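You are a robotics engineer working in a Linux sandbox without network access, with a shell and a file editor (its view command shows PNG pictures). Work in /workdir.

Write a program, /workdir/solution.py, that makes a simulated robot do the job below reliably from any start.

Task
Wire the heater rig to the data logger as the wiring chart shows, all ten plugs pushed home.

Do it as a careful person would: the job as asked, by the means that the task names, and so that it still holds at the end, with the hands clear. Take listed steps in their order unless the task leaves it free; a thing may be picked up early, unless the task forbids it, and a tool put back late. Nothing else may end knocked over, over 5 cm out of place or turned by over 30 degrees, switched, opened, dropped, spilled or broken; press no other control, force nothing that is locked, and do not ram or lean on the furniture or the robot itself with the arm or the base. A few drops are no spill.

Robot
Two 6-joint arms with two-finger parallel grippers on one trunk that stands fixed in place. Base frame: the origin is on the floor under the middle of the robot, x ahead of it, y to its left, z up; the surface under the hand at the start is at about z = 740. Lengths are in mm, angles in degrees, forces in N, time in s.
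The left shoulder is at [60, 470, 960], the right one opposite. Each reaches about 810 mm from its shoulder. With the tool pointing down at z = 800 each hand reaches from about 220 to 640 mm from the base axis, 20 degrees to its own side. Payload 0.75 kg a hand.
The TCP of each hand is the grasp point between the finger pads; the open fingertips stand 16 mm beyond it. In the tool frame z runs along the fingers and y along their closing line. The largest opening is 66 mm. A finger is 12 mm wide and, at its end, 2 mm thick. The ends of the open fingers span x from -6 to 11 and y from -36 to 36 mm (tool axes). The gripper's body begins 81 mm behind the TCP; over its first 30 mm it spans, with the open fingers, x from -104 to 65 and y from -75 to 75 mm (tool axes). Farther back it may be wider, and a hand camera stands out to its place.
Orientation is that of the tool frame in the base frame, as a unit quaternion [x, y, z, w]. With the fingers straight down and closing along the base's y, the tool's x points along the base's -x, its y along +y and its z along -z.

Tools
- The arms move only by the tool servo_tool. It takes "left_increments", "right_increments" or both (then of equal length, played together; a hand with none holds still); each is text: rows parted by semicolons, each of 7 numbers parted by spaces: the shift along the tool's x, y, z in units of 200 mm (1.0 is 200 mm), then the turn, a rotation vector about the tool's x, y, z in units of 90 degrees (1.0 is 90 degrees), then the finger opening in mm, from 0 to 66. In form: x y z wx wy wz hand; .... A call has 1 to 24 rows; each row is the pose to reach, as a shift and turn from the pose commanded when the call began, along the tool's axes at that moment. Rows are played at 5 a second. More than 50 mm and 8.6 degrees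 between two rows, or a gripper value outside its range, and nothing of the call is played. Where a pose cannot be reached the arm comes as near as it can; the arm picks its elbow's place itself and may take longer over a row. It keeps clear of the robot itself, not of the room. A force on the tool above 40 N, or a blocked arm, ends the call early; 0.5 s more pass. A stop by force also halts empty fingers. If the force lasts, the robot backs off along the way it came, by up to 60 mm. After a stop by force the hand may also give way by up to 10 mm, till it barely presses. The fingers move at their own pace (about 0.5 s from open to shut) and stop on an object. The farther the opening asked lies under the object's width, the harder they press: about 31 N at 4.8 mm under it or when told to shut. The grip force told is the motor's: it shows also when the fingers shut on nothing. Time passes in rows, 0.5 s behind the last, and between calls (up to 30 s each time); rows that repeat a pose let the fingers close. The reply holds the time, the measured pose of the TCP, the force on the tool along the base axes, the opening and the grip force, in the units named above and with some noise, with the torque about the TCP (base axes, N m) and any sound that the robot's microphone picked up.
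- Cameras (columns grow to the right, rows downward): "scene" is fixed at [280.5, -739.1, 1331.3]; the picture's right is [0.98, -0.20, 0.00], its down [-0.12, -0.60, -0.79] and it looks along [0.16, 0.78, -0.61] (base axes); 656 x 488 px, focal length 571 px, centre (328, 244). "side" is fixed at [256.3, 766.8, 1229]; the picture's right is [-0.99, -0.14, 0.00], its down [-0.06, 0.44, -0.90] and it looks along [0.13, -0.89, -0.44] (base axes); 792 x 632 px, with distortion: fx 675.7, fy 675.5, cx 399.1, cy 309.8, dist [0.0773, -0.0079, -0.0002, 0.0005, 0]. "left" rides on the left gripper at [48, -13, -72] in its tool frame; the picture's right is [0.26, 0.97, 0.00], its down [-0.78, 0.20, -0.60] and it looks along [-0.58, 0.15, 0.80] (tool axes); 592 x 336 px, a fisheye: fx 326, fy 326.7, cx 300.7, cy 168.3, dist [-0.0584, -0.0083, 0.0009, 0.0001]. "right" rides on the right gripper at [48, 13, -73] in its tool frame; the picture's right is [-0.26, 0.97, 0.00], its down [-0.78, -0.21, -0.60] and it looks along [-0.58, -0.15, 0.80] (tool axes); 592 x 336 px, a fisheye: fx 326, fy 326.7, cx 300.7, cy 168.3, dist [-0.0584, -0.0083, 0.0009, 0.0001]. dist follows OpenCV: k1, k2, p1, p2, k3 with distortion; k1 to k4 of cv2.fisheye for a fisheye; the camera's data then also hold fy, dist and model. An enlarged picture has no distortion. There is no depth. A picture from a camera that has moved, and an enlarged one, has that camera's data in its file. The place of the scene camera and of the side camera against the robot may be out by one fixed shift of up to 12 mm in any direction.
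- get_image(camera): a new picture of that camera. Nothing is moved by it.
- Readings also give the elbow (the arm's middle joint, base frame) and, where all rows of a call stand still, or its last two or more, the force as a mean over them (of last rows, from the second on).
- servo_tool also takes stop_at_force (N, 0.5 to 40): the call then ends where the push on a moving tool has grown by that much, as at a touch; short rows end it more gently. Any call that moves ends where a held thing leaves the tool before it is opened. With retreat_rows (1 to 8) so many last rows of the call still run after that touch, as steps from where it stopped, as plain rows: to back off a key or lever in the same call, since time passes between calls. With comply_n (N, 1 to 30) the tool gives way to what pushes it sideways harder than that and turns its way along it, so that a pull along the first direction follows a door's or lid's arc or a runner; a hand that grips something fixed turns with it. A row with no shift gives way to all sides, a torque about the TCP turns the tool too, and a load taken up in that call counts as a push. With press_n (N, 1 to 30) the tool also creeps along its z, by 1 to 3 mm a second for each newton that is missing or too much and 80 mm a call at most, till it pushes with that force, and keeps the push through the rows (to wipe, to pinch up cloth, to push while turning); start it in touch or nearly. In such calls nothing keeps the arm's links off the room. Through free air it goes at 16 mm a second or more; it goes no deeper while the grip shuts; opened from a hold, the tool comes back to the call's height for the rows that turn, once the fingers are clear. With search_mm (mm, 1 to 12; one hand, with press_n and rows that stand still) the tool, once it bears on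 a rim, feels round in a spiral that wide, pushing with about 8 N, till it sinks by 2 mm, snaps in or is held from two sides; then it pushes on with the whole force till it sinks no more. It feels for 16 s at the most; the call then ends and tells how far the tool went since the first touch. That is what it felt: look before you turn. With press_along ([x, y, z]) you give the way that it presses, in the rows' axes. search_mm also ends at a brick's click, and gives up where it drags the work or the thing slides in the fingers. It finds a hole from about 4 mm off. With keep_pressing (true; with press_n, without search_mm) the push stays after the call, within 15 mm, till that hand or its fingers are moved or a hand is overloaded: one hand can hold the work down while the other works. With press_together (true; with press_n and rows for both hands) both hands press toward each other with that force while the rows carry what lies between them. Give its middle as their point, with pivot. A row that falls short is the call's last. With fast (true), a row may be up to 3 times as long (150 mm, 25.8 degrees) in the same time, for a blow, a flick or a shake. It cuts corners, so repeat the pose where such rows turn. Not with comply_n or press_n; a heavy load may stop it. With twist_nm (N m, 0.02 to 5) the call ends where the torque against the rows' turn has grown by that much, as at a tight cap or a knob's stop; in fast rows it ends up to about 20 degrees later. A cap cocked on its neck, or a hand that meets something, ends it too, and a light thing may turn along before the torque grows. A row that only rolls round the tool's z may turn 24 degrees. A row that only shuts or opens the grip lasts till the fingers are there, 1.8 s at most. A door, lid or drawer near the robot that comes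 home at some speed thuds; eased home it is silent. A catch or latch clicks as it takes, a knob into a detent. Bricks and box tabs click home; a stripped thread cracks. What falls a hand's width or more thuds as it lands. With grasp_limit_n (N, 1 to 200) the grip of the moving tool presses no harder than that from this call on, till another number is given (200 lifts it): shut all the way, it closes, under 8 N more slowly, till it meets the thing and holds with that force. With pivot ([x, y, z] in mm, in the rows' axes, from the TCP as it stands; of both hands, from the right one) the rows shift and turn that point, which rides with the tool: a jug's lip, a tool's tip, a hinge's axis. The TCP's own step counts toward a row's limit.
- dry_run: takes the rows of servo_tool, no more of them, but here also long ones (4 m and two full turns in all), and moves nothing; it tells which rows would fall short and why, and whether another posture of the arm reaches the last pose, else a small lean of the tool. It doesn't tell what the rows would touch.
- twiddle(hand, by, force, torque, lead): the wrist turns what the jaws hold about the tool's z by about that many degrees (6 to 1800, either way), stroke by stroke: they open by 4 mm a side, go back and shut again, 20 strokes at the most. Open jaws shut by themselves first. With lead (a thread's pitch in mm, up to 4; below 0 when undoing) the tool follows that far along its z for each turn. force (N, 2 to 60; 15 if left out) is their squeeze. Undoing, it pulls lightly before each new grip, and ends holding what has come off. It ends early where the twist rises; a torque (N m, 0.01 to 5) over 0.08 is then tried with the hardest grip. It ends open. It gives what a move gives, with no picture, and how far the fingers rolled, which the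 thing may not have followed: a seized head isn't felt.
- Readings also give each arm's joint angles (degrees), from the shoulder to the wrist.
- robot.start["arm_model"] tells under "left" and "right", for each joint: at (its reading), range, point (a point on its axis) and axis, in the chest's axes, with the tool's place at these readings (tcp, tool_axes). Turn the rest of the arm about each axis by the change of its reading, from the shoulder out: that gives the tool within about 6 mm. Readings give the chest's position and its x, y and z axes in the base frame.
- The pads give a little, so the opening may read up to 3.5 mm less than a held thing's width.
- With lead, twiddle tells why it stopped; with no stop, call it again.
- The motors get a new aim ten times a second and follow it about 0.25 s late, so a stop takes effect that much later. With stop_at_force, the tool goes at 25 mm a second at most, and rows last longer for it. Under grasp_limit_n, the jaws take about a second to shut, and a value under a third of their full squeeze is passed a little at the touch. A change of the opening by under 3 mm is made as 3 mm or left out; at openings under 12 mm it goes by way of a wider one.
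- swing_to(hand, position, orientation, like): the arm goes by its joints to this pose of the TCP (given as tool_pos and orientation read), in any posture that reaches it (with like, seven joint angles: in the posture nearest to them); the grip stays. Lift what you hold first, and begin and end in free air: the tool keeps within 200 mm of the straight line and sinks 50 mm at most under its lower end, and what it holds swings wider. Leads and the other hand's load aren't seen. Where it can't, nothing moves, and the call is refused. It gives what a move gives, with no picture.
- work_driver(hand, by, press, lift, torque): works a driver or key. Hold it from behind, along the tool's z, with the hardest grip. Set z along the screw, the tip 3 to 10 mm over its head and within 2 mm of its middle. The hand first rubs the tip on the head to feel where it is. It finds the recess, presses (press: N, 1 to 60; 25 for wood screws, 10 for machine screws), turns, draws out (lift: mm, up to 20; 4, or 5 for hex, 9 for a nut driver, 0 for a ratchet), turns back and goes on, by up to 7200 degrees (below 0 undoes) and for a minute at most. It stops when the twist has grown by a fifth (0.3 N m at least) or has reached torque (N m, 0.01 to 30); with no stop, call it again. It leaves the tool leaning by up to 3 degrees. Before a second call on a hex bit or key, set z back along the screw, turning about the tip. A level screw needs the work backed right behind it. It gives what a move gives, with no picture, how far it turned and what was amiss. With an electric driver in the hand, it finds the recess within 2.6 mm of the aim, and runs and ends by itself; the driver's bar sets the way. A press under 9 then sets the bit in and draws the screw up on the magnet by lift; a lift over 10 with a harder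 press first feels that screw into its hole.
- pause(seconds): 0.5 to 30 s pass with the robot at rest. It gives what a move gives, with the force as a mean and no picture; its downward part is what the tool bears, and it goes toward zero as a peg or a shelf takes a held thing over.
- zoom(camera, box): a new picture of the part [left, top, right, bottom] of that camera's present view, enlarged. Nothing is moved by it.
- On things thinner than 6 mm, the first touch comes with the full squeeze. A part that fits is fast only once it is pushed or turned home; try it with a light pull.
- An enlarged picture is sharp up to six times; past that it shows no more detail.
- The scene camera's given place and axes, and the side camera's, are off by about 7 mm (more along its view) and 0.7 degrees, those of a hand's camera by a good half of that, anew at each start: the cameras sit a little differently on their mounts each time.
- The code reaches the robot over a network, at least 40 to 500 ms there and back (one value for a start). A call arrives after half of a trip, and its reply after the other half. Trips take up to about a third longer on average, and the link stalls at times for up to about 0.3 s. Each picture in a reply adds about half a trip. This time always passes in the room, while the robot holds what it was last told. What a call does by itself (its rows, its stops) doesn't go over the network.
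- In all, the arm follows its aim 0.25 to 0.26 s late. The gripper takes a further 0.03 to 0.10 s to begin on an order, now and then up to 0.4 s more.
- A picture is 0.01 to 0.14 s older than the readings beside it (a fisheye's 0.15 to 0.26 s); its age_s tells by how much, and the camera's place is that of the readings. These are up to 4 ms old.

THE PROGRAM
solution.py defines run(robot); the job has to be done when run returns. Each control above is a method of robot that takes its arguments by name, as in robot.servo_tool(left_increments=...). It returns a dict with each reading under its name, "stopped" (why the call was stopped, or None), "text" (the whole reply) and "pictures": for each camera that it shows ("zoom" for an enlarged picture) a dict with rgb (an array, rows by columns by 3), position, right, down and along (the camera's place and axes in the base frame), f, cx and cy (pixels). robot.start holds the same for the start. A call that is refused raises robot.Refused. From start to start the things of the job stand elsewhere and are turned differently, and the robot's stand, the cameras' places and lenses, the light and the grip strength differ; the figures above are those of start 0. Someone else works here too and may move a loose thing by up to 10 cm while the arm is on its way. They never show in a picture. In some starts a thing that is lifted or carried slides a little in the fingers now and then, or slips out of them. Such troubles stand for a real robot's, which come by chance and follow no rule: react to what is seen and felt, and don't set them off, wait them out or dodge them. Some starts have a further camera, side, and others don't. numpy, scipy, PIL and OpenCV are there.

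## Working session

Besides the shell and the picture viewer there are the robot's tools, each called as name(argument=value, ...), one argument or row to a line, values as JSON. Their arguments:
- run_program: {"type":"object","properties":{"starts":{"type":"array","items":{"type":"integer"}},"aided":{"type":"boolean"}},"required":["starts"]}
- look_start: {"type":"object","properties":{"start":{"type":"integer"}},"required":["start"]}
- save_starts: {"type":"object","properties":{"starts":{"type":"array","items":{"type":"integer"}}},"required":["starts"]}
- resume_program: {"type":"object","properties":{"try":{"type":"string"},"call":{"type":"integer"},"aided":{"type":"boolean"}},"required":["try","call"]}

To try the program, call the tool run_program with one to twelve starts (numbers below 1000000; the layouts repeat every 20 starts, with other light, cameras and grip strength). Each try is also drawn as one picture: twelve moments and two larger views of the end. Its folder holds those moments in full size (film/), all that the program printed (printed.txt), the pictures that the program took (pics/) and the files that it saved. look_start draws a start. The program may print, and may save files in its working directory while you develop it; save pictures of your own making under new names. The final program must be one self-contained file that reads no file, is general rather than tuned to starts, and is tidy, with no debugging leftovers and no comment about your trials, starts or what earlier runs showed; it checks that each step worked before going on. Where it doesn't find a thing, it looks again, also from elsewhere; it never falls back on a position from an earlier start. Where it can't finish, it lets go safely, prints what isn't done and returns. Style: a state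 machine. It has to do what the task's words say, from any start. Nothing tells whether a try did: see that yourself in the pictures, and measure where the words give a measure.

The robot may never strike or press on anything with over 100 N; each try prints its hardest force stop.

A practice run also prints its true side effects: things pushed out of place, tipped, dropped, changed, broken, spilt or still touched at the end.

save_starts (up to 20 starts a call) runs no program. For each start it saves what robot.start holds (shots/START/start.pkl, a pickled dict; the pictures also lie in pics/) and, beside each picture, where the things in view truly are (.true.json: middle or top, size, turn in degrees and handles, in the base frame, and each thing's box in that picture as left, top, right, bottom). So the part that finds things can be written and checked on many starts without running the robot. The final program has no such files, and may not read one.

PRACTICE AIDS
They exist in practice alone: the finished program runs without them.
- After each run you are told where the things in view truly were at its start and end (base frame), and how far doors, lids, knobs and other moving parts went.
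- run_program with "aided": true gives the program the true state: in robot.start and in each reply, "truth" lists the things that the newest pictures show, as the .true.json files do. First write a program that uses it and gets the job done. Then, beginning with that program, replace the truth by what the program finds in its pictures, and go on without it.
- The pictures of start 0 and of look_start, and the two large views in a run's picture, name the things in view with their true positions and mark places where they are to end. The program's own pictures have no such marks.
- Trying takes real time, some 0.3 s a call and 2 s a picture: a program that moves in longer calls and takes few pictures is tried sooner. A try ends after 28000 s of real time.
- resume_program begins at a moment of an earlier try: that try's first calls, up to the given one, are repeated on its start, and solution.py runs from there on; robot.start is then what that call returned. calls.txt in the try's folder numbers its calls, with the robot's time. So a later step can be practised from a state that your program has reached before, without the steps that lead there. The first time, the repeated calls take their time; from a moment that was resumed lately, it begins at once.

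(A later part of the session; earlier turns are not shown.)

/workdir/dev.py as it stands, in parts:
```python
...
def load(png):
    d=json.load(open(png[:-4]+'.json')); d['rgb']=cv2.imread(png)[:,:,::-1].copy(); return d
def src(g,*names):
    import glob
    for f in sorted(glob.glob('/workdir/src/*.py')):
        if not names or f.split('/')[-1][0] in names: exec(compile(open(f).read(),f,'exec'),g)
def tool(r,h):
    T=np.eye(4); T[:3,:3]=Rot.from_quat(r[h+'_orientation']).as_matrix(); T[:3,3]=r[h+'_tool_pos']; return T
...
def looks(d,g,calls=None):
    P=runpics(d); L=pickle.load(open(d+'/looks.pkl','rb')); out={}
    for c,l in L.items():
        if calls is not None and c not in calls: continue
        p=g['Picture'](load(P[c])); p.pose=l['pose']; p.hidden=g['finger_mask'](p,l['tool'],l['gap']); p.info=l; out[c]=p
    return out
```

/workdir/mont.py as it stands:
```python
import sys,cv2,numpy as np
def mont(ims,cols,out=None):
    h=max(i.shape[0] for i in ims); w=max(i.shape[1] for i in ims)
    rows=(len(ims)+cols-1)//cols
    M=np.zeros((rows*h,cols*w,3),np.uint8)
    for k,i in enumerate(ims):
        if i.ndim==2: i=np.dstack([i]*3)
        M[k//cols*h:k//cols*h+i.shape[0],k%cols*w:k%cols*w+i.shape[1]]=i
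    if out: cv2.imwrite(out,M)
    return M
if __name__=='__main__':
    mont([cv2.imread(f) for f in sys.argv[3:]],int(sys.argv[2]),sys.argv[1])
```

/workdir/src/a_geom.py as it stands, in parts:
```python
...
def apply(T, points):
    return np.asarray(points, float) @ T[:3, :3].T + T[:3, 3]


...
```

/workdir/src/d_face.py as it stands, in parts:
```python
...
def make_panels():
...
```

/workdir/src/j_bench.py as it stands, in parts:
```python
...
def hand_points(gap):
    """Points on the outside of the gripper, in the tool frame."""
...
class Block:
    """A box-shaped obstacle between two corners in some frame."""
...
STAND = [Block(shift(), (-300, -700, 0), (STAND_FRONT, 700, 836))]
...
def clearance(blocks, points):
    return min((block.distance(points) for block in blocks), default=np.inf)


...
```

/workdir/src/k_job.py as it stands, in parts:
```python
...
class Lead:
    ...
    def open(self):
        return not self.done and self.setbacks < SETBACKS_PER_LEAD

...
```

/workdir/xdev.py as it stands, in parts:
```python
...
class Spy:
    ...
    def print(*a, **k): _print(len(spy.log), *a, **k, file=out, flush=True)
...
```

```bash
cd /workdir && export OMP_NUM_THREADS=1 OPENBLAS_NUM_THREADS=1; cat > t76.py <<'EOF'
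from dev import *; import sys
g={}; src(g); globals().update({k:v for k,v in g.items() if k[0]!='_'})
np.set_printoptions(precision=0,suppress=True,linewidth=220)
d='runs/030_start204'; start,log=pickle.load(open(d+'/log.pkl','rb')); L=pickle.load(open(d+'/looks.pkl','rb'))
pans=make_panels(); 
for p,T in zip(pans,L[68]['panels']): p.pose=T
blocks=[Block(p.pose,*b) for p in pans for b in p.blocks]
for i in (79,80,81,82,84,85,86,223,224,225,293,294,295,337,338,339,340,342,343):
    n,k,r=log[i-1]
    if 'right_tool_pos' not in r: continue
    T=tool(r,'right'); pts=apply(T,hand_points(6))
    print(i,n[:5],T[:3,3],'z',T[:3,2]*100,'x',T[:3,0]*100,np.delete(r['right_joint angles'],2),'F',np.array(r['right_wrist_force']),'box',round(clearance(blocks,pts)),'stand',round(clearance(STAND,pts)),'low',round(pts[:,2].min()),'elbow',np.array(r['right_elbow']),'L',np.array(r['left_tool_pos']))
EOF
python3 t76.py
```

```text
79 servo [ 400. -209.  760.] z [-68.  -2. -74.] x [  -2. -100.    4.] [ 29.  59.  62.  18.  98. -63.] F [-8. -4.  3.] box 5 stand 200 low 745 elbow [ 312. -330. 1063.] L [330. 330. 985.]
80 servo [ 402. -208.  760.] z [-68.  -2. -74.] x [  -1. -100.    4.] [ 29.  59.  62.  18.  98. -63.] F [-8. -4.  2.] box 3 stand 201 low 745 elbow [ 312. -330. 1061.] L [330. 330. 985.]
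81 servo [ 413. -209.  777.] z [-71.  -4. -71.] x [  -0. -100.    6.] [ 29.  62.  54.  18. 106. -62.] F [-22.  -9.   1.] box -9 stand 212 low 762 elbow [ 317. -330. 1049.] L [330. 330. 985.]
82 servo [ 412. -205.  792.] z [-74.  -7. -67.] x [   1. -100.    9.] [ 29.  64.  49.  19. 112. -59.] F [ 8.  4. -2.] box -9 stand 211 low 777 elbow [ 318. -326. 1040.] L [330. 330. 985.]
84 servo [ 412. -205.  791.] z [-74.  -7. -67.] x [   1. -100.    9.] [ 29.  64.  49.  19. 112. -59.] F [ 8.  5. -1.] box -9 stand 211 low 777 elbow [ 318. -326. 1040.] L [332. 330. 976.]
85 servo [ 412. -206.  795.] z [-78. -10. -62.] x [  3. -99.  13.] [ 29.  67.  43.  19. 118. -57.] F [10.  6. -4.] box -10 stand 210 low 781 elbow [ 321. -323. 1022.] L [332. 330. 976.]
86 pause [ 411. -206.  795.] z [-78. -10. -62.] x [  3. -99.  13.] [ 29.  67.  43.  19. 118. -57.] F [ 4.  2. -2.] box -10 stand 210 low 781 elbow [ 321. -323. 1022.] L [332. 330. 976.]
223 servo [ 392. -209.  756.] z [-71. -18. -68.] x [  8. -98.  18.] [ 32.  64.  55.  13. 106. -60.] F [ 3.  2. -1.] box 11 stand 191 low 742 elbow [ 310. -312. 1038.] L [332. 328. 978.]
224 servo [ 414. -209.  776.] z [-71. -19. -68.] x [  9. -98.  18.] [ 31.  67.  45.  13. 113. -59.] F [-5. -3.  1.] box -11 stand 213 low 761 elbow [ 316. -316. 1024.] L [332. 328. 977.]
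225 servo [ 412. -207.  796.] z [-76. -22. -62.] x [ 11. -97.  21.] [ 31.  70.  37.  14. 123. -57.] F [ 9.  5. -2.] box -9 stand 210 low 783 elbow [ 318. -313. 1007.] L [332. 328. 977.]
293 servo [ 398. -217.  758.] z [-72. -16. -67.] x [  5. -98.  18.] [ 30.  64.  54.  14. 107. -59.] F [-8. -6.  3.] box 4 stand 198 low 744 elbow [ 315. -320. 1036.] L [333. 330. 979.]
294 servo [ 413. -218.  774.] z [-74. -17. -65.] x [  6. -98.  19.] [ 30.  67.  45.  14. 115. -59.] F [-17.  -8.   0.] box -11 stand 212 low 760 elbow [ 320. -321. 1021.] L [333. 330. 979.]
295 servo [ 412. -218.  786.] z [-78. -20. -60.] x [  8. -97.  21.] [ 30.  70.  40.  15. 122. -57.] F [10.  6. -3.] box -11 stand 210 low 770 elbow [ 322. -319. 1006.] L [333. 330. 979.]
337 servo [ 382. -294.  761.] z [ 73.  -5. -68.] x [  7. 100.   1.] [  46.   30.  140. -121.   41. -102.] F [-1. -2.  3.] box 137 stand 33 low 747 elbow [ 198. -325. 1192.] L [329. 330. 984.]
338 servo [ 382. -294.  760.] z [ 73.  -5. -68.] x [  7. 100.   1.] [  47.   30.  140. -121.   41. -102.] F [-1. -2.  2.] box 138 stand 32 low 745 elbow [ 198. -324. 1191.] L [329. 330. 984.]
339 servo [ 360. -292.  781.] z [ 73.  -6. -68.] x [  8. 100.   0.] [  51.   24.  143. -113.   41. -106.] F [ 2.  1. -5.] box 160 stand 31 low 767 elbow [ 172. -332. 1209.] L [329. 330. 984.]
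340 servo [ 302. -291.  819.] z [ 74.  -6. -67.] x [  8. 100.   0.] [  64.   12.  150.  -95.   44. -114.] F [ 2.  2. -3.] box 218 stand -11 low 805 elbow [ 115. -360. 1240.] L [329. 330. 984.]
342 servo [ 301. -290.  820.] z [ 74.  -5. -67.] x [  7. 100.  -0.] [  64.   12.  150.  -96.   44. -113.] F [ 1.  1. -1.] box 218 stand -11 low 806 elbow [ 114. -360. 1240.] L [330. 329. 977.]
343 servo [ 301. -290.  820.] z [ 74.  -6. -67.] x [  8. 100.   0.] [  64.   12.  150.  -95.   44. -113.] F [ 2.  2. -4.] box 219 stand -11 low 806 elbow [ 114. -359. 1240.] L [330. 329. 977.]
```

View /workdir/runs/030_start204/film.png

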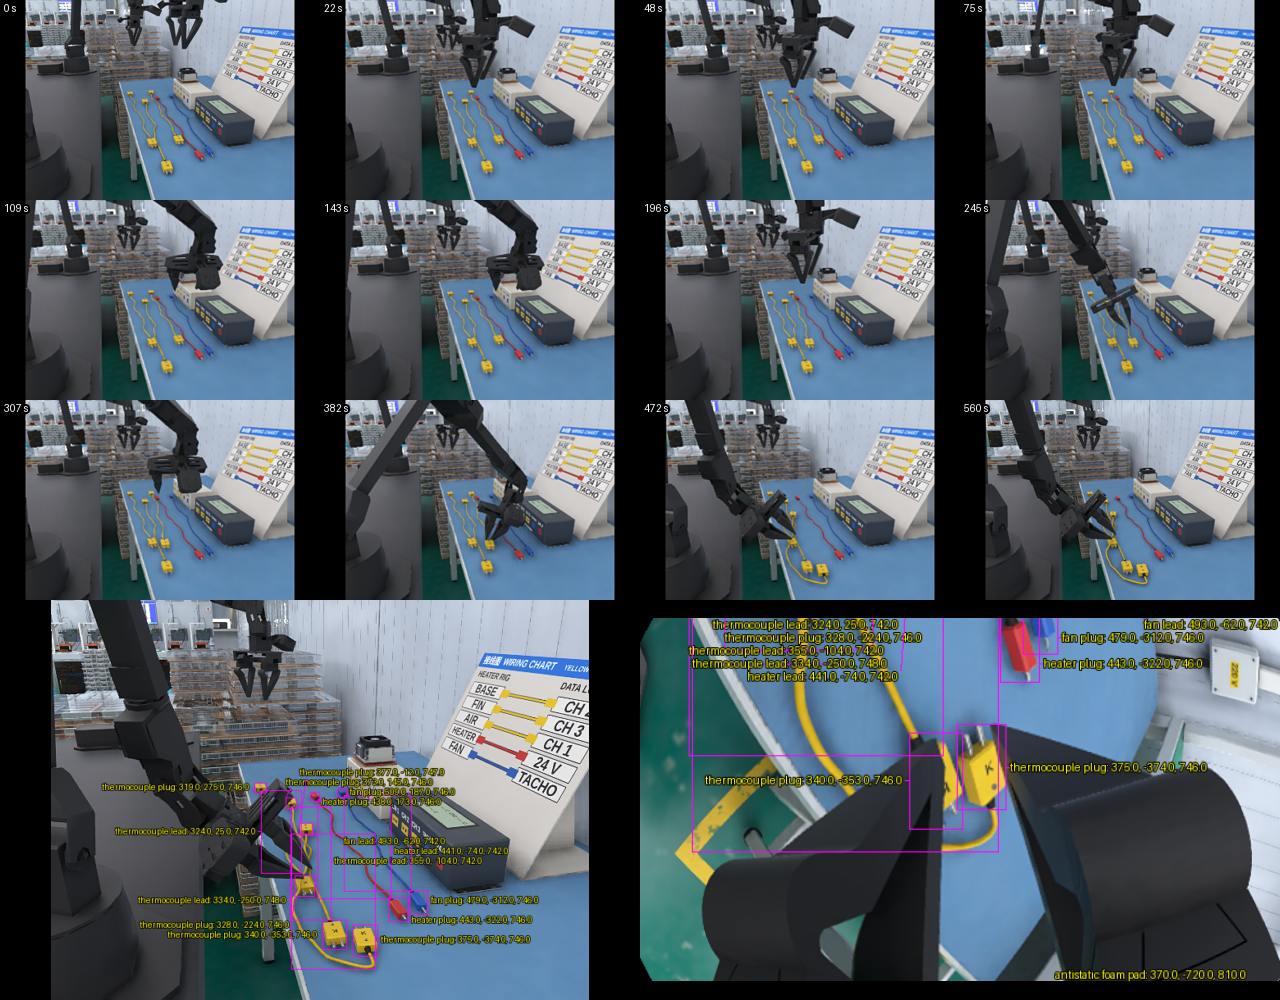

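```bash
cd /workdir && wc -l src/*.py && cat src/k_job.py
```

```text
   154 src/a_geom.py
   132 src/b_edges.py
    84 src/c_plug.py
   124 src/d_face.py
    53 src/e_kin.py
    34 src/f_fingers.py
   202 src/g_find.py
   220 src/h_hand.py
    78 src/i_calib.py
   179 src/j_bench.py
   931 src/k_job.py
  2191 total


# ---------------------------------------------------------------- the job

WIRING = (("BASE", "CH 2"), ("FIN", "CH 3"), ("AIR", "CH 1"), ("HEATER", "24 V"), ("FAN", "TACHO"))
LEAD_LENGTH = 500.0
CABLE_LENGTH = 445.0
FEELING_PUSHES = ((9, -1.2), (16, 2.5))
FIRM_PUSHES = (21, 25, 29, 33, 33)
FLUSH_GAP = 1.1
HOME_GAP = 2.3
SETBACKS_PER_LEAD = 16
SETBACKS_IN_ALL = 60
TOP_VIEWS = ((90, -30), (60, -25), (90, -15), (30, -15), (0, -5), (-30, 10))
SOCKET_VIEWS = ((0, -5), (-25, 0), (25, 0), (-40, 10))
HANGING_WEIGHT = 50
BRUSH_WAYS = ((1, -1), (1, 0), (0, -1))
PEELING_ARC = ((0.2, -3), (0.4, -3), (0.6, -2), (0.8, 0), (1, 4))


class End:
    """One plug of a lead, with its socket and the hand that brings it there."""

    def __init__(self, hand, panel, label):
        self.hand, self.panel, self.label = hand, panel, label
        self.index = panel.labels.index(label)
        self.kind = panel.shapes[self.index]
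        self.plug = None
        self.in_hand = None
        self.entered = self.home = False
        self.face, self.roll = panel.pose, 0.0
        self.poor_grips, self.cover = [], ()
        self.troubles = self.brushings = self.pushes = self.peels_left = 0

    @property
    def held(self):
        return self.in_hand is not None

    @property
    def loose(self):
        return not self.held and not self.entered

    @property
    def socket(self):
        return self.face @ self.panel.socket(self.index)

    @property
    def seat(self):
        """The plug's pose when it is home."""
        return self.socket @ frame(roll=self.roll)

    def tool_at(self, depth, y=0.0, z=0.0):
        """The tool's pose at which the tips of the pins are so deep in the socket."""
        way = self.face[:3, :3] @ [depth - self.kind.pin_length, y, z]
        return shift(*way) @ self.seat @ inv(self.in_hand)

    def tips(self):
        """Where the tips of the pins are from the mouth of the socket."""
        return apply(inv(self.socket) @ self.hand.pose @ self.in_hand, [self.kind.pin_length, 0, 0])

    def overhangs(self, plug):
        """Whether this plug, once home, would keep the fingers from one that lies on the bench."""
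        x, y, _ = apply(inv(self.socket), plug.middle)
        return -78 < x < 10 and abs(y) < 65

    @property
    def corner(self):
        """The frame of the box's outer front corner."""
        return self.panel.pose @ shift(y=self.panel.blocks[0, 1, 1] * self.hand.side)

    def grazes_corner(self, plug, mate):
        """Whether the lead between two lying plugs runs so close by that corner that it may be caught under it."""
        (x, y, _), (mate_x, mate_y, _) = apply(inv(self.corner), [plug.middle, mate.middle]) * [1, self.hand.side, 1]
        return y > 30 and np.interp(0, (mate_y, y), (mate_x, x)) > -7

    def round_corner(self, pose, share, out):
        """A pose swung about that corner by a share of the way to the box's front, and moved out from the corner."""
        local = inv(self.corner) @ pose
        outward = unit(local[:3, 3] * [1, 1, 0])
        turn = 200 - np.degrees(np.arctan2(outward[1] * self.hand.side, outward[0])) % 360
        return self.corner @ frame(yaw=share * turn * self.hand.side) @ shift(*out * outward) @ local


class Lead:
    def __init__(self, ends):
        self.ends, self.kind = ends, ends[0].kind
        self.setbacks = 0
        self.span = norm(ends[0].socket[:3, 3] - ends[1].socket[:3, 3])
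        self.loop_depth = np.sqrt(2 * (CABLE_LENGTH / np.pi) ** 2 - (self.span / 2) ** 2)

    def __str__(self):
        return " to ".join(end.label for end in self.ends)

    @property
    def done(self):
        return all(end.home for end in self.ends)

    @property
    def begun(self):
        return any(end.entered for end in self.ends)

    @property
    def open(self):
        return not self.done and self.setbacks < SETBACKS_PER_LEAD

    def other(self, end):
        return self.ends[1 - self.ends.index(end)]

    def crowds(self, plug):
        """How near the loop that this lead will make comes to a plug on the bench, from 0 to 1."""
        a, b = (apply(end.socket, [-44, 0, 0])[:2] for end in self.ends)
        turn = np.linspace(0, np.pi, 40)[:, None]
        loop = (a + b) / 2 + (b - a) / 2 * np.cos(turn) - [self.loop_depth, 0] * np.sin(turn)
        return np.exp(-(norm(loop - plug.middle[:2]).min() / 40) ** 2)


class Job:
    """The state machine. Each state is a method that does one step and returns the next state."""

    def __init__(self, robot):
        self.robot = robot
        self.hands = [Hand(robot, "left"), Hand(robot, "right")]
        self.panels = {}
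        self.leads, self.lead, self.end = [], None, None
        self.loose = {hand: [] for hand in self.hands}
        self.setbacks = 0
        self.inspections = 0

    def run(self):
        state = self.calibrate
        while state:
            try:
                state = state()
            except (Trouble, self.robot.Refused) as trouble:
                print(f"{state.__name__}: {trouble}")
                self.setbacks += 1
                state = None if state == self.finish else self.recover

    @property
    def ends(self):
        return [end for lead in self.leads for end in lead.ends]

    @property
    def middle(self):
        """The point between the fronts of the two boxes."""
        return np.mean([panel.pose[:3, 3] for panel in self.panels.values()], 0)

    # ------------------------------------------------------------ states

    def calibrate(self):
        """Finds both boxes, and how the cameras and joints really stand."""
        play({hand: hand.route(shift(z=max(0, 960 - hand.pose[2, 3])) @ hand.pose, 26) for hand in self.hands})
        play({hand: hand.route(rest_pose(hand), 26) for hand in self.hands})
        for hand in self.hands:
            self.calibrate_camera(hand)
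        self.find_panels()
        views = [view for hand in self.hands for view in self.view_panels(hand)]
        if calibrate_arms(self.hands, list(self.panels.values()), views) > 1.5:
            raise Trouble("the views of the boxes do not agree")
        for view in sorted(views, key=lambda view: norm(view.sockets - view.eye).mean()):
            view.learn_lettering()
        self.leads = [Lead([End(hand, panel, next(label for label in pair if label in panel.labels))
                            for hand, panel in self.panels.items()]) for pair in WIRING]
        return self.survey

    def survey(self):
        """Goes on with a lead that is half in, or else finds the plugs of those that are still to be connected."""
        self.lead = next((lead for lead in self.leads if lead.open and lead.begun), None)
        if self.lead:
            return self.proceed
        if any(hand.popped for hand in self.hands) or not any(lead.open for lead in self.leads):
            return self.inspect
        for hand in self.hands:
            self.loose[hand] = self.search(hand, SHAPES, self.loose[hand])
            self.withdraw(hand)
        return self.choose

    def choose(self):
        """Takes the lead that will be least in the way of the others; first has plugs moved from under its sockets."""
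        leads = [lead for lead in self.leads if lead.open]
        tethered = [(end.hand, end.kind) for lead in self.leads if lead.begun for end in lead.ends if end.loose]
        options = [(*self.harm(lead, end, plug), lead, end, plug) for lead in leads for end in lead.ends
                   if self.loose_like(lead.other(end)) and (end.hand, end.kind) not in tethered
                   for plug in self.loose_like(end)]
        if not options:
            for lead in leads:
                lead.setbacks += SETBACKS_PER_LEAD / 3
            raise Trouble("no whole lead was found")
        _, under, self.lead, self.end, plug = min(options, key=lambda option: option[0])
        for end in self.lead.ends:
            end.plug, end.peels_left = None, 0
        if under and self.lead.setbacks < 4:
            self.move_aside(under[0])
            return self.survey
        print(f"connecting {self.lead}")
        self.lead.ends.sort(key=lambda end: end is not self.end)
        self.end.peels_left = 3 * self.end.grazes_corner(plug, self.likely_mate(self.lead, self.end, plug))
        self.claim(self.end, plug)
        return self.proceed

    def proceed(self):
        """Decides on the next step for the lead in hand."""
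        if self.lead.setbacks >= SETBACKS_PER_LEAD:
            return self.give_up
        for self.end in self.lead.ends:
            if self.end.loose:
                return self.peel if self.end.peels_left else self.fetch if self.end.plug else self.pair
            if not self.end.held and not self.end.home:
                return self.check
        return self.survey if self.lead.done else self.carry

    def peel(self):
        """Frees a lead from under the corner of a box by taking its plug round that corner, with growing tugs."""
        end, hand = self.end, self.end.hand
        end.peels_left -= 1
        busy = clutter(self.look_again(end), end.plug)
        grip = self.choose_grip(hand, end.plug, busy, [grip for grip in BODY_GRIPS if grip.turn and grip.height < 1])
        spot = self.free_spot(hand, end.plug, grip, busy)
        self.pick_up(hand, end.plug, grip, busy)
        start = hand.pose
        for share, out in PEELING_ARC:
            move(hand, end.round_corner(start, share, out), 10.0, in_touch=True)
        goals = [end.round_corner(start, 1, out) for out in (110, 85, 60, 35)]
        if tug(hand, next((goal for goal in goals if self.room_at(hand, goal, 14, 25) > 5), hand.pose)):
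            end.peels_left = 0
        self.lay_down(hand, end.plug, grip, end.plug.pose if end.peels_left else spot)
        return self.proceed

    def fetch(self):
        """Picks a plug up; one that cannot be gripped well or has its K down is first moved."""
        end = self.end
        picture = self.look_again(end)
        looped = {lead.kind.cue for lead in self.leads if lead.begun and not end.brushings}
        end.cover = cable_over(picture, end.plug, looped)
        if len(end.cover) and end.brushings < len(BRUSH_WAYS):
            return self.brush
        busy = clutter(picture, end.plug, self.snag_weights(end.plug))
        roll = self.roll_needed(end, picture)
        grips = [grip for grip in FIRM_GRIPS + LOOSE_GRIPS if not roll or grip.can_roll(end.plug, roll)]
        grip = self.choose_grip(end.hand, end.plug, busy, grips, end)
        end.poor_grips.append(grip)
        if grip.firm:
            self.pick_up(end.hand, end.plug, grip, busy)
            end.in_hand, end.troubles, end.pushes = grip.held(end.plug), 0, 0
            self.locate_held(end, self.look_at_held(end), 2.0)
        else:
            self.relocate(end.hand, end.plug, grip, busy, roll)
            self.lead.setbacks += 0.5
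            end.poor_grips = []
        end.brushings = 0
        return self.proceed

    def brush(self):
        """Sweeps a cable off a plug with the shut fingers, toward the inside of its loop, where it has slack."""
        end, hand, plug = self.end, self.end.hand, self.end.plug
        way = unit(np.array([*BRUSH_WAYS[end.brushings], 0]) * [1, hand.side, 1])
        end.brushings += 1
        centre = np.r_[end.cover.mean(0)[:2], apply(plug.pose, plug.shape.corners)[:, 2].max() + 1.0]
        first, last = ((end.cover - centre) @ way).min() - 18, ((plug.rim() - centre) @ way).max() + 22
        for reach, tilt, yaw in itertools.product(np.arange(last, 0, -8), (0, 20), (45, 0, 90)):
            stroke = [hand_pose(centre + along * way, yaw * hand.side, tilt) @ shift(-3.2, 0, -FINGER_LENGTH)
                      for along in (first, reach)]
            start, stop = (above_bench(tool, 0, centre[2] - TABLE_Z) for tool in stroke)
            if all(self.room_at(hand, tool, 0, 25) > 5 for tool in (start, stop)):
                hand.opening = 0
                self.go(hand, shift(z=35) @ start)
                steer(hand, start, 7.0, 1.2)
                move(hand, stop, 6.0, in_touch=True, stop_at_force=18)
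                self.back_out(hand, 50.0, 12.0)
                break
        return self.fetch

    def pair(self):
        """Finds the other end of the lead in hand; among several of one kind, by which one follows a tug."""
        end, first = self.end, self.lead.other(self.end)
        plugs, suspect, start = self.search_like(end), None, first.hand.pose
        if len(plugs) == 1 == self.count_loose(end.hand, end.kind):
            self.claim(end, plugs[0])
            return self.proceed
        for _ in range(5):
            away = unit((first.hand.pose[:3, 3] - np.mean([plug.middle for plug in plugs], 0)) * [1, 1, 0])
            with contextlib.suppress(Trouble):
                self.go(first.hand, shift(*35 * away + 18 * UP) @ first.hand.pose, first, 8.0, stop_at_force=18)
            before, plugs = plugs, self.search_like(end)
            old, new, followed = follower(before, plugs, away)
            slack = LEAD_LENGTH - norm(new.middle - first.hand.pose[:3, 3])
            if slack > -20 and (followed > 20 and slack < 45 or followed > 5 and old is suspect):
                self.claim(end, new)
                self.go(first.hand, shift(*-25 * away) @ first.hand.pose, first, 8.0)
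                return self.proceed
            suspect = new if followed > 5 else None
        self.go(first.hand, shift(z=30) @ start, first, 12.0)
        self.end = first
        self.lead.setbacks += 2
        return self.regrip

    def carry(self):
        """Brings the held plugs in front of their sockets, both at once so that the cable stays slack."""
        held = [end for end in self.lead.ends if end.held]
        for self.end in held:
            if not self.can_plug_in(self.end):
                return self.regrip
        lifts = {end.hand: shift(0, -12 * end.hand.side, 22 - end.tips()[2]) @ end.hand.pose
                 for end in held if end.tips()[2] < 10}
        if lifts:
            play({hand: hand.route(pose, 12.0, partly=True, spare=2.0) for hand, pose in lifts.items()})
        self.end, waiting = held[0], np.clip(390 - self.lead.span, 25, 110)
        goals = {end: end.tool_at(-42, waiting * end.hand.side * (end is not self.end), 22) for end in held}
        blocks = self.blocks() + STAND
        follow_ways({end.hand: plan_way(end.hand, goal, blocks, apply(end.in_hand, end.kind.outline), 16.0)
                     for end, goal in goals.items()})
        return self.insert

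    def insert(self):
        """Steers the pins into the socket by sight, until a light push shows that they have entered."""
        end = self.end
        move(end.hand, end.tool_at(-30, 0, 6), 8.0)
< truncated lines 331-680 >
...mate(self, lead, end, plug):
        others = self.loose_like(lead.other(end))
        return min(others, key=lambda other: abs(norm(other.middle - plug.middle) - LEAD_LENGTH))

    def harm(self, lead, end, plug):
        """How much it would hinder the rest to begin this lead with this plug, and the plugs under its sockets."""
        mate = self.likely_mate(lead, end, plug)
        rest = [other for hand in self.hands for other in self.loose[hand] if other not in (plug, mate)]
        under = [other for other in rest if any(each.overhangs(other) for each in lead.ends)]
        room = self.middle[0] - (plug.middle[0] + mate.middle[0]) / 2
        alike = [other for other in self.leads if other.open and other.kind is lead.kind]
        deeper = lead.loop_depth - min(other.loop_depth for other in alike)
        outward = abs(plug.middle[1] - self.middle[1]) - abs(mate.middle[1] - self.middle[1])
        crowding = sum(lead.crowds(other) for other in rest)
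        order = 0.1 * np.sign(outward) - 0.5 * end.grazes_corner(plug, mate)
        return 2.5 * len(under) + 0.5 * crowding + room / 70 + deeper / 50 + order, under

    def snag_weights(self, plug):
        """How much a cable of each colour hinders a grip: most if it may hang from a socket nearby, off the bench."""
        hanging = {end.kind.cue for end in self.ends if end.entered and norm(end.seat[:3, 3] - plug.middle) < 180}
        return [HANGING_WEIGHT if cue in hanging else 1 for cue in COLOURS]

    def choose_roll(self, end, in_hand):
        """The least roll about its axis with which the hand can push a plug home that it holds so, or None."""
        for roll in (0,) if end.kind is THERMOCOUPLE else (0, 10, 18, 26, 34):
            tool = end.socket @ frame(roll=-roll * end.hand.side) @ inv(in_hand)
            room = clearance(self.blocks(), apply(tool, hand_points(end.kind.width + 9)))
            if room > 2 and end.hand.reach(tool, bend=40) is not None:
                return -roll * end.hand.side
        return None

    def can_plug_in(self, end):
        """Whether the plug sits in the fingers so that it can be pushed home; sets the roll for that."""
        roll = self.choose_roll(end, end.in_hand)
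        end.roll = end.roll if roll is None else roll
        return roll is not None

    def choose_grip(self, hand, plug, busy, grips, end=None):
        """The best of these grips that the hand can reach; a firm one only if the end can be plugged in with it."""
        neighbours = [Block.around(other.pose, other.shape) for other in self.loose[hand]
                      if 12 < norm(other.middle - plug.middle) < 120]
        options = [(cost + sum(map(grip.resembles, end.poor_grips if end else ())), grip)
                   for grip in grips if (cost := grip.cost(plug, busy)) is not None]
        best, rolls = (np.inf, None), {}
        for cost, grip in sorted(options, key=lambda option: option[0]):
            if cost >= best[0]:
                break
            tool, opening = grip.place(plug)[0], grip.opening(plug)
            cost += np.clip(2.5 - clearance(neighbours, apply(tool, hand_points(opening))), 0, 6)
            room = self.room_at(hand, tool, opening, 25) if cost < best[0] else -1
            cost += 0.25 * max(0.0, 5 - room)
            if room < 2.0 * grip.firm or cost >= best[0]:
                continue
            if grip.firm and (grip.along, grip.tilt) not in rolls:
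                rolls[grip.along, grip.tilt] = self.choose_roll(end, grip.held(plug))
            if not grip.firm or rolls[grip.along, grip.tilt] is not None:
                best = cost, grip
        if best[1] is None:
            raise Trouble(f"the {plug.kind.name} plug lies where the fingers cannot get at it")
        return best[1]

    def pick_up(self, hand, plug, grip, busy):
        self.approach(hand, plug, grip)
        self.take(hand, plug, grip)
        self.lift(hand, plug, grip, busy)
        if not grip.holds(plug, hand.gap):
            self.lay_down(hand, plug, grip, shift(z=2) @ plug.pose)
            raise Trouble(f"the fingers did not hold the {plug.kind.name} plug cleanly")

    def approach(self, hand, plug, grip):
        """Brings the open fingers just above a plug, and checks its place from there."""
        hand.opening = grip.opening(plug)
        self.go(hand, grip.above(plug, 45))
        move(hand, grip.above(plug, 21), 8.0)
        for _ in range(3):
            pose, share = plug_close_by(hand.look(plug.middle, 100), plug)
            if share < 0.45:
                raise Trouble(f"the {plug.kind.name} plug is not where it was")
            plug.pose = pose
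            if norm(difference(grip.above(plug, 21), hand.pose)[:2]) < 3:
                return
            move(hand, grip.above(plug, 20), 5.0)

    def take(self, hand, plug, grip):
        """Comes down over a plug and grips it."""
        steer(hand, grip.above(plug, 10), 5.0, 1.5)
        move(hand, grip.above(plug, 0), 4.0, in_touch=True)
        sunk = difference(grip.above(plug, 0), hand.pose)[2]
        if abs(sunk) > 1.2 and sunk > -4:
            move(hand, shift(z=sunk) @ grip.above(plug, 0), 4.0, in_touch=True)
        set_opening(hand, 0)
        hand.snapped = False
        if not grip.holds(plug, hand.gap):
            raise Trouble(f"the fingers closed to {hand.gap:.1f} mm on the {plug.kind.name} plug")

    def lift(self, hand, plug, grip, busy):
        """Lifts a gripped plug; it is first drawn out from under a cable that lies across it."""
        ahead = np.arange(-grip.along + 6, plug.kind.pin_length, 2.0)
        flanks = [[(x, side * (plug.shape.width / 2 + 3), 3) for x in ahead] for side in (1, -1)]
        if len(ahead) and all(busy(apply(plug.pose, flank)).max() > 0.6 for flank in flanks):
            back = grip.along + plug.kind.pin_length + 4
            goal = shift(*4 * UP - back * unit(plug.pose[:3, 0] * [1, 1, 0])) @ hand.pose
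            play({hand: hand.route(goal, 6.0, partly=True, spare=3.5)})
        self.back_out(hand, 24.0, 6.0)

    def free_spot(self, hand, plug, grip, busy, roll=0):
        """A pose nearby in which to lay a plug down, rolled over if asked, in easy reach and clear of the sockets."""
        tethers = [(end.hand.pose[:3, 3], LEAD_LENGTH + 60) if end.held else (end.seat[:3, 3], LEAD_LENGTH - 30)
                   for end in self.lead.ends if not end.loose]
        heading, roll = angles(plug.pose)[0], roll * (72 if plug.shape is plug.kind else 42)
        turns = (0, np.clip(wrap(65 * hand.side - heading), -60, 60))
        height = TABLE_Z - apply(frame(roll=roll), plug.shape.corners)[:, 2].min()
        spread = [(x, y, -4) for x in np.arange(-44, 20, 2.5) for y in np.arange(-27, 28, 2.5)]
        options = []
        for x, y, turn in itertools.product(np.arange(-130, 81, 10), np.arange(-60, 101, 10) * hand.side, turns):
            spot = Lying(plug.kind, plug.shape, frame([*plug.pose[:2, 3] + (x, y), TABLE_Z + 6.5], heading + turn))
            taut = max([0, *(norm(spot.middle - anchor) - length for anchor, length in tethers)])
            on_bench = min(plug.middle[0], self.middle[0] - 190) < spot.middle[0] < self.middle[0] - 45
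            if on_bench and (roll or np.hypot(x, y) > 35) and not any(end.overhangs(spot) for end in self.ends):
                crowd = np.sqrt(busy(apply(spot.pose, spread)).mean())
                options.append((3 * crowd + np.hypot(x, y) / 150 + taut / 10 + 0.3 * (turn != 0), spot))
        for _, spot in sorted(options, key=lambda option: option[0]):
            pose = frame([*spot.pose[:2, 3], height + 2], angles(spot.pose)[0], roll=roll)
            laying = pose @ inv(grip.held(plug))
            if all(self.room_at(hand, tool, 36, 35) > 4 for tool in (FIRM_GRIPS[0].place(spot)[0], laying)):
                if not hand.winds(grip.place(plug)[0], laying):
                    return pose
        raise Trouble(f"there is no free spot for the {plug.kind.name} plug")

    def relocate(self, hand, plug, grip, busy, roll=0):
        """Moves a plug to a free spot; a hand that holds the other end of the lead first gives it slack."""
        spot = self.free_spot(hand, plug, grip, busy, roll)
        for end in self.lead.ends:
            way = (spot[:3, 3] - end.hand.pose[:3, 3]) * [1, 1, 0]
            if end.held and norm(way) > LEAD_LENGTH - 10:
                goal = shift(*unit(way) * (norm(way) - LEAD_LENGTH + 10) + 10 * UP) @ end.hand.pose
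                play({end.hand: end.hand.route(goal, 12.0, partly=True, spare=3.5)})
        self.pick_up(hand, plug, grip, busy)
        self.lay_down(hand, plug, grip, spot)

    def lay_down(self, hand, plug, grip, spot):
        opening = grip.opening(plug) + 2
        tool = above_bench(spot @ inv(grip.held(plug)), opening, 0.5)
        self.go(hand, shift(z=20) @ tool, step=10.0)
        move(hand, tool, 5.0, in_touch=True)
        set_opening(hand, opening)
        plug.pose = spot
        self.back_out(hand, 30.0, 6.0)
        self.back_out(hand, 60.0, 20.0)

    def move_aside(self, plug):
        """Moves a plug of another lead from under the sockets."""
        hand = next(hand for hand in self.hands if plug in self.loose[hand])
        self.lead.setbacks += 1
        picture = self.look_down(hand, plug.middle, 270, 230)
        for seen in self.plugs_in(picture, [plug.kind]) if picture else []:
            if norm(seen.middle - plug.middle) < 20:
                plug.pose, plug.shape = seen.pose, seen.shape
                busy = clutter(picture, plug)
                return self.relocate(hand, plug, self.choose_grip(hand, plug, busy, LOOSE_GRIPS), busy)

    def put_back(self, end):
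        """Lets go of the held plug, in its socket if it has entered, or else on the bench."""
        if not end.entered:
            self.lower(end)
        self.let_go(end)

    def lower(self, end):
        """Brings the held plug down to the bench, clear of the boxes and toward where it lay, or else right there."""
        hand, pose = end.hand, end.hand.pose @ end.in_hand
        back = (end.plug.pose - pose)[:2, 3]
        x, y = pose[:2, 3] + unit(back) * min(55, norm(back))
        for out in (0, 35, 70):
            place = min(x, end.face[0, 3] - 85), y + out * hand.side, TABLE_Z + 11
            tool = above_bench(frame(place, angles(pose)[0]) @ inv(end.in_hand), 36, 4.0)
            with contextlib.suppress(OutOfReach):
                self.go(hand, shift(z=35) @ tool, end, 12.0)
                return move(hand, tool, 6.0, in_touch=True)
        play({hand: hand.route(shift(z=TABLE_Z + 14 - pose[2, 3]) @ hand.pose, 5.0, partly=True)}, in_touch=True)

    def let_go(self, end):
        end.plug.pose, end.in_hand = end.hand.pose @ end.in_hand, None
        set_opening(end.hand, end.plug.shape.width + 8)
        self.withdraw(end.hand)

    def back_off(self, end):
        """Draws the held plug straight back from its socket."""
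        move(end.hand, shift(*-8 * end.face[:3, 0]) @ end.hand.pose, 2.0, in_touch=True)
        move(end.hand, end.tool_at(-24), 5.0)

    def look_at_held(self, end):
        return end.hand.look(apply(end.hand.pose @ end.in_hand, [0, 0, 5]), 105)

    def locate_held(self, end, picture, doubt):
        """Measures where the plug sits in the fingers, searching more widely if it has slid."""
        tool, plug = end.hand.pose, end.plug
        if end.hand.gap < plug.shape.width - 4:
            raise Trouble(f"the plug for {end.label} is no longer in the fingers")
        expected = tool @ lined_up(end.in_hand, plug.shape)
        either_way = doubt > 1 and plug.kind is not THERMOCOUPLE
        fits = [(*shape.fit(picture, tool @ end.in_hand, (1 + doubt, 1.5, 1), hidden=picture.hidden, prior=expected,
                            spread=(doubt, 0.5, doubt, 4, 1 + 2 * doubt, 1)), shape)
                for shape in ((plug.kind, plug.kind.sideways) if either_way else (plug.shape,))]
        pose, share, shape = max(fits, key=lambda fit: fit[1] + 0.05 * (fit[2] is plug.kind))
        if share < 0.6:
            search, near = (plug_in_socket, end.socket) if end.entered else (plug_in_fingers, expected)
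            wide = search(picture, shape, near)
            if wide[1] > share + 0.12:
                pose, share = wide
        if share < 0.3:
            raise Trouble(f"the plug for {end.label} is not seen in the fingers")
        end.in_hand, plug.shape = inv(tool) @ pose, shape

    def sight(self, end):
        """Measures the held plug and the face of the box in one picture."""
        picture = self.look_at_held(end)
        self.locate_held(end, picture, 0.7)
        bodies = [apply(end.hand.pose @ end.in_hand, end.plug.shape.outline)]
        bodies += [apply(other.seat, other.kind.outline) for other in self.ends if other.entered and other is not end]
        face, count = end.panel.track(picture, end.face, 3, cover(picture, bodies), (2, 3, 3, 0.5, 0.5, 0.5))
        if count > 18:
            known, seen = ((pose @ end.panel.socket(end.index))[:3, 3] for pose in (end.panel.pose, face))
            ray = unit(known - picture.eye)
            end.face = shift(*seen - known - 0.7 * ((seen - known) @ ray) * ray) @ end.panel.pose

    def press(self, end, force, release=False):
        """Pushes the plug along its axis with this force, and gives how deep the pins then are."""
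        hand = end.hand
        goal = end.tool_at(min(end.tips()[0] + 2, end.kind.pin_length))
        try:
            move(hand, goal, 2.0, hold=3, push=force * end.face[:3, 0], release=release, in_touch=True,
                 least_rows=2 if hand.strain.any() else 4)
        except Trouble as trouble:
            if "blocked" not in str(trouble):
                raise
        self.sight(end)
        return end.tips()[0]


def rest_pose(hand):
    return hand_pose([330, 330 * hand.side, 980], 30 * hand.side, 0)


def above_bench(tool, opening, margin):
    """A tool's pose, raised if need be so that the open gripper stays so far above the bench."""
    return shift(z=max(0.0, TABLE_Z + margin - apply(tool, hand_points(opening))[:, 2].min())) @ tool


def matched(before, after):
    """Pairs the plugs of two looks so that they have moved as little as possible."""
    distances = np.array([[norm((old.middle - new.middle)[:2]) for new in after] for old in before])
    return [(before[i], after[j]) for i, j in zip(*linear_sum_assignment(np.sqrt(distances + 3)))]


def follower(before, after, away):
    """The plug that moved most between two looks (as it was and is), and how far it alone followed a tug that way."""
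    pairs = sorted(matched(before, after), key=lambda pair: -norm((pair[1].middle - pair[0].middle)[:2]))
    moves = [(new.middle - old.middle)[:2] for old, new in pairs]
    followed = moves[0] @ away[:2]
    alone = all(norm(other) < 0.4 * followed for other in moves[1:])
    return *pairs[0], followed if alone and norm(moves[0]) < min(followed / 0.6, 60) else 0.0


def run(robot):
    Job(robot).run()
```

```bash
cd /workdir && sed -n 328,520p src/k_job.py
```

```text
                    break
            move(end.hand, end.tool_at(2, y, z), 2.0, in_touch=True)
            if all(self.press(end, force) > depth and norm(end.tips()[1:]) < 3 or end.hand.snapped
                   for force, depth in FEELING_PUSHES):
                return self.push
            self.back_off(end)
        raise Trouble(f"the plug did not enter {end.label}")

    def push(self):
        """Pushes ever harder until the plug snaps, once more to seat it fully, then lets go."""
        end, hand = self.end, self.end.hand
        end.entered, end.pushes = True, end.pushes + 1
        for force in FIRM_PUSHES:
            latched = hand.snapped or end.tips()[0] > end.kind.pin_length
            self.press(end, force, release=True)
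            if latched:
                break
        play({hand: [hand.joints]}, in_touch=True, least_rows=4)
        end.home = hand.snapped and end.tips()[0] > end.kind.pin_length - 4
        print(f"{end.label}: {'snapped home' if end.home else 'pushed in, but no snap was heard'}")
        self.let_go(end)
        return self.proceed

    def check(self):
        """Looks whether a plug that has entered its socket is home; if it is only part way in, takes it again."""
        end = self.end
        self.judge_seat(end)
        if end.home or not end.entered:
            self.withdraw(end.hand)
            return self.proceed
        self.lead.setbacks += 3
        grip = Grip(20, 25, angles(end.plug.pose)[2], 4.5, 0, firm=True)
        self.approach(end.hand, end.plug, grip)
        self.take(end.hand, end.plug, grip)
        end.in_hand, end.roll = grip.held(end.plug), grip.lean
        self.sight(end)
        return self.push if end.pushes < 2 else self.pull_out

    def pull_out(self):
        """Pulls out a plug that will not go home, as something may be caught behind it, and lays it down."""
        end = self.end
        for force in (5, 12, 20, 28):
            move(end.hand, end.tool_at(-5), 3.0, hold=2, push=-force * end.face[:3, 0], release=True, in_touch=True)
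            self.sight(end)
            if end.tips()[0] < -1:
                end.entered = end.hand.snapped = False
                self.back_off(end)
                return self.regrip
        raise Trouble(f"the plug does not come out of {end.label}")

    def regrip(self):
        """Lays down a plug that sits badly in the fingers or has a cable caught with it, to take it anew."""
        self.lead.setbacks += 1
        self.put_back(self.end)
        return self.proceed

    def inspect(self):
        """Looks at every plugged socket, at the end or after a pop was heard; whatever is not home gets another try."""
        self.inspections += not any(lead.open for lead in self.leads)
        for hand in self.hands:
            hand.popped = False
            for end in sorted(self.ends, key=lambda end: end.index):
                if end.hand is hand and end.home:
                    self.judge_seat(end)
            self.withdraw(hand)
        if all(lead.done for lead in self.leads) or self.inspections > 2:
            return self.finish
        for lead in self.leads:
            lead.setbacks = min(lead.setbacks, SETBACKS_PER_LEAD / 2)
        return self.survey

    def recover(self):
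        """After a setback: finds out what the hands still hold, gets clear, and goes on if there is hope."""
        reply = self.robot.pause(seconds=0.8)
        for hand in self.hands:
            hand.note(reply)
        if self.setbacks > SETBACKS_IN_ALL:
            return self.finish
        for end in self.ends:
            if end.held and end.hand.gap < end.plug.shape.width - 4:
                end.plug.pose, end.in_hand, end.poor_grips = end.hand.pose @ end.in_hand, None, []
            elif end.held and (end.entered or end.hand.snapped):
                end.entered = True
                self.let_go(end)
            elif end.held and end.tips()[0] > -20 and norm(end.tips()[1:]) < 20:
                self.back_off(end)
        for hand in self.hands:
            if not any(end.held and end.hand is hand for end in self.ends):
                self.withdraw(hand)
        if not self.leads:
            return self.calibrate if self.setbacks < 4 else self.finish
        if not self.lead:
            return self.survey
        self.lead.setbacks += 1
        self.end.troubles += 1
        if self.end.held and self.end.troubles > 1:
            return self.regrip
        return self.proceed if any(end.plug for end in self.lead.ends) else self.survey

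    def give_up(self):
        """Leaves a lead that has had too many setbacks, and turns to the others."""
        for end in self.lead.ends:
            if end.held:
                self.put_back(end)
        return self.survey

    def finish(self):
        """Leaves the hands empty and clear, and tells what is not done."""
        undone = [str(lead) for lead in self.leads if not lead.done] if self.leads else ["all the leads"]
        print("not connected: " + ", ".join(undone) if undone else "all ten plugs are home")
        for end in self.ends:
            if end.held:
                self.put_back(end)
        for hand in self.hands:
            self.withdraw(hand)
        return None

    # ------------------------------------------------------------ getting about

    def blocks(self):
        """The boxes and the plugs in them."""
        blocks = [Block(panel.pose, *corners) for panel in self.panels.values() for corners in panel.blocks]
        return blocks + [Block.around(end.seat, end.kind) for end in self.ends if end.entered and end is not self.end]

    def obstacles(self, hand):
        """The fixed things and the other hand."""
        other = self.hands[1 - self.hands.index(hand)].pose
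        body, fingers = Block(other, (-115, -90, -260), (80, 90, -60)), Block(other, (-25, -65, -60), (25, 65, 20))
        return [*self.blocks(), *STAND, body, fingers]

    def room_at(self, hand, tool, opening, bend):
        """How far the hand would be from all obstacles at a pose; below zero if it cannot get there."""
        points = apply(tool, hand_points(opening))
        room = clearance(self.obstacles(hand), points)
        if room < 0 or hand.reach(tool, bend=bend) is None:
            return -1.0
        return room if clearance(STAND, points) >= 25 or hand.allows(tool, opening) else -1.0

    def go(self, hand, goal, end=None, step=26.0, **options):
        """Takes a hand, and the plug that it holds, to a pose by a clear way."""
        load = apply(end.in_hand, end.kind.outline) if end else ()
        follow_ways({hand: plan_way(hand, goal, self.obstacles(hand), load, step)}, **options)

    def withdraw(self, hand):
        """Lifts an empty hand out of the work and rests it at its own side."""
        if hand.pose[2, 3] < 830:
            if hand.opening == 0:
                set_opening(hand, max(hand.gap + 8, 14))
            self.back_out(hand, 30.0, 6.0)
            self.back_out(hand, 60.0, 20.0)
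        hand.opening = FULL_OPENING
        self.go(hand, rest_pose(hand))

    def back_out(self, hand, distance, step):
        """Raises the hand within the plane of its pads, and away from the boxes once it is above the plugs."""
        pose = hand.pose
        up = unit(UP - pose[:3, 1] * pose[2, 1])
        away = 0.4 * distance * (distance > 40 and pose[0, 3] > STAND_FRONT + 130)
        goal = shift(*distance * up - [away, 0, 0]) @ pose
        play({hand: hand.route(goal, step, partly=True)})

    # ------------------------------------------------------------ calibrating

    def calibrate_camera(self, hand):
        for x, y, tilt in ((380, 330, -20), (330, 200, -25), (330, 330, -35), (300, 100, -20)):
            move(hand, hand_pose([x, y * hand.side, 930], 0, tilt), hold=2)
            if calibrate_mount(hand):
                return move(hand, rest_pose(hand))
        raise Trouble(f"the {hand.name} camera does not show the fingers clearly")

    def find_panels(self):
        """Finds each box by the colours of its sockets, and gives it to the hand on its side."""
        sightings = {panel: [] for panel in make_panels()}
        for x, y, tilt in ((350, 140, 15), (300, 60, 10), (330, 260, 20)):
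            for hand in self.hands:
                move(hand, hand_pose([x, y * hand.side - 25, 920], 0, tilt), hold=2)
                picture = hand.look()
                for panel, found in sightings.items():
                    found.append(panel.find(picture, picture.hidden))
                move(hand, rest_pose(hand))
            pairs = [pair for pair in itertools.product(*sightings.values())
                     if min(share for _, share in pair) > 0.55 and abs(pair[0][0][1, 3] - pair[1][0][1, 3]) > 200]
            if pairs:
                for panel, (pose, _) in zip(sightings, max(pairs, key=lambda pair: pair[0][1] + pair[1][1])):
                    panel.pose = frame(pose[:3, 3], angles(pose)[0])
                self.panels = dict(zip(self.hands, sorted(sightings, key=lambda panel: -panel.pose[1, 3])))
                return
        raise Trouble("the boxes were not found")

    def view_panels(self, hand):
        """Views of the hand's own box from several sides, and one of the other box."""
        own = self.panels[hand]
        other = next(panel for panel in self.panels.values() if panel is not own)
```

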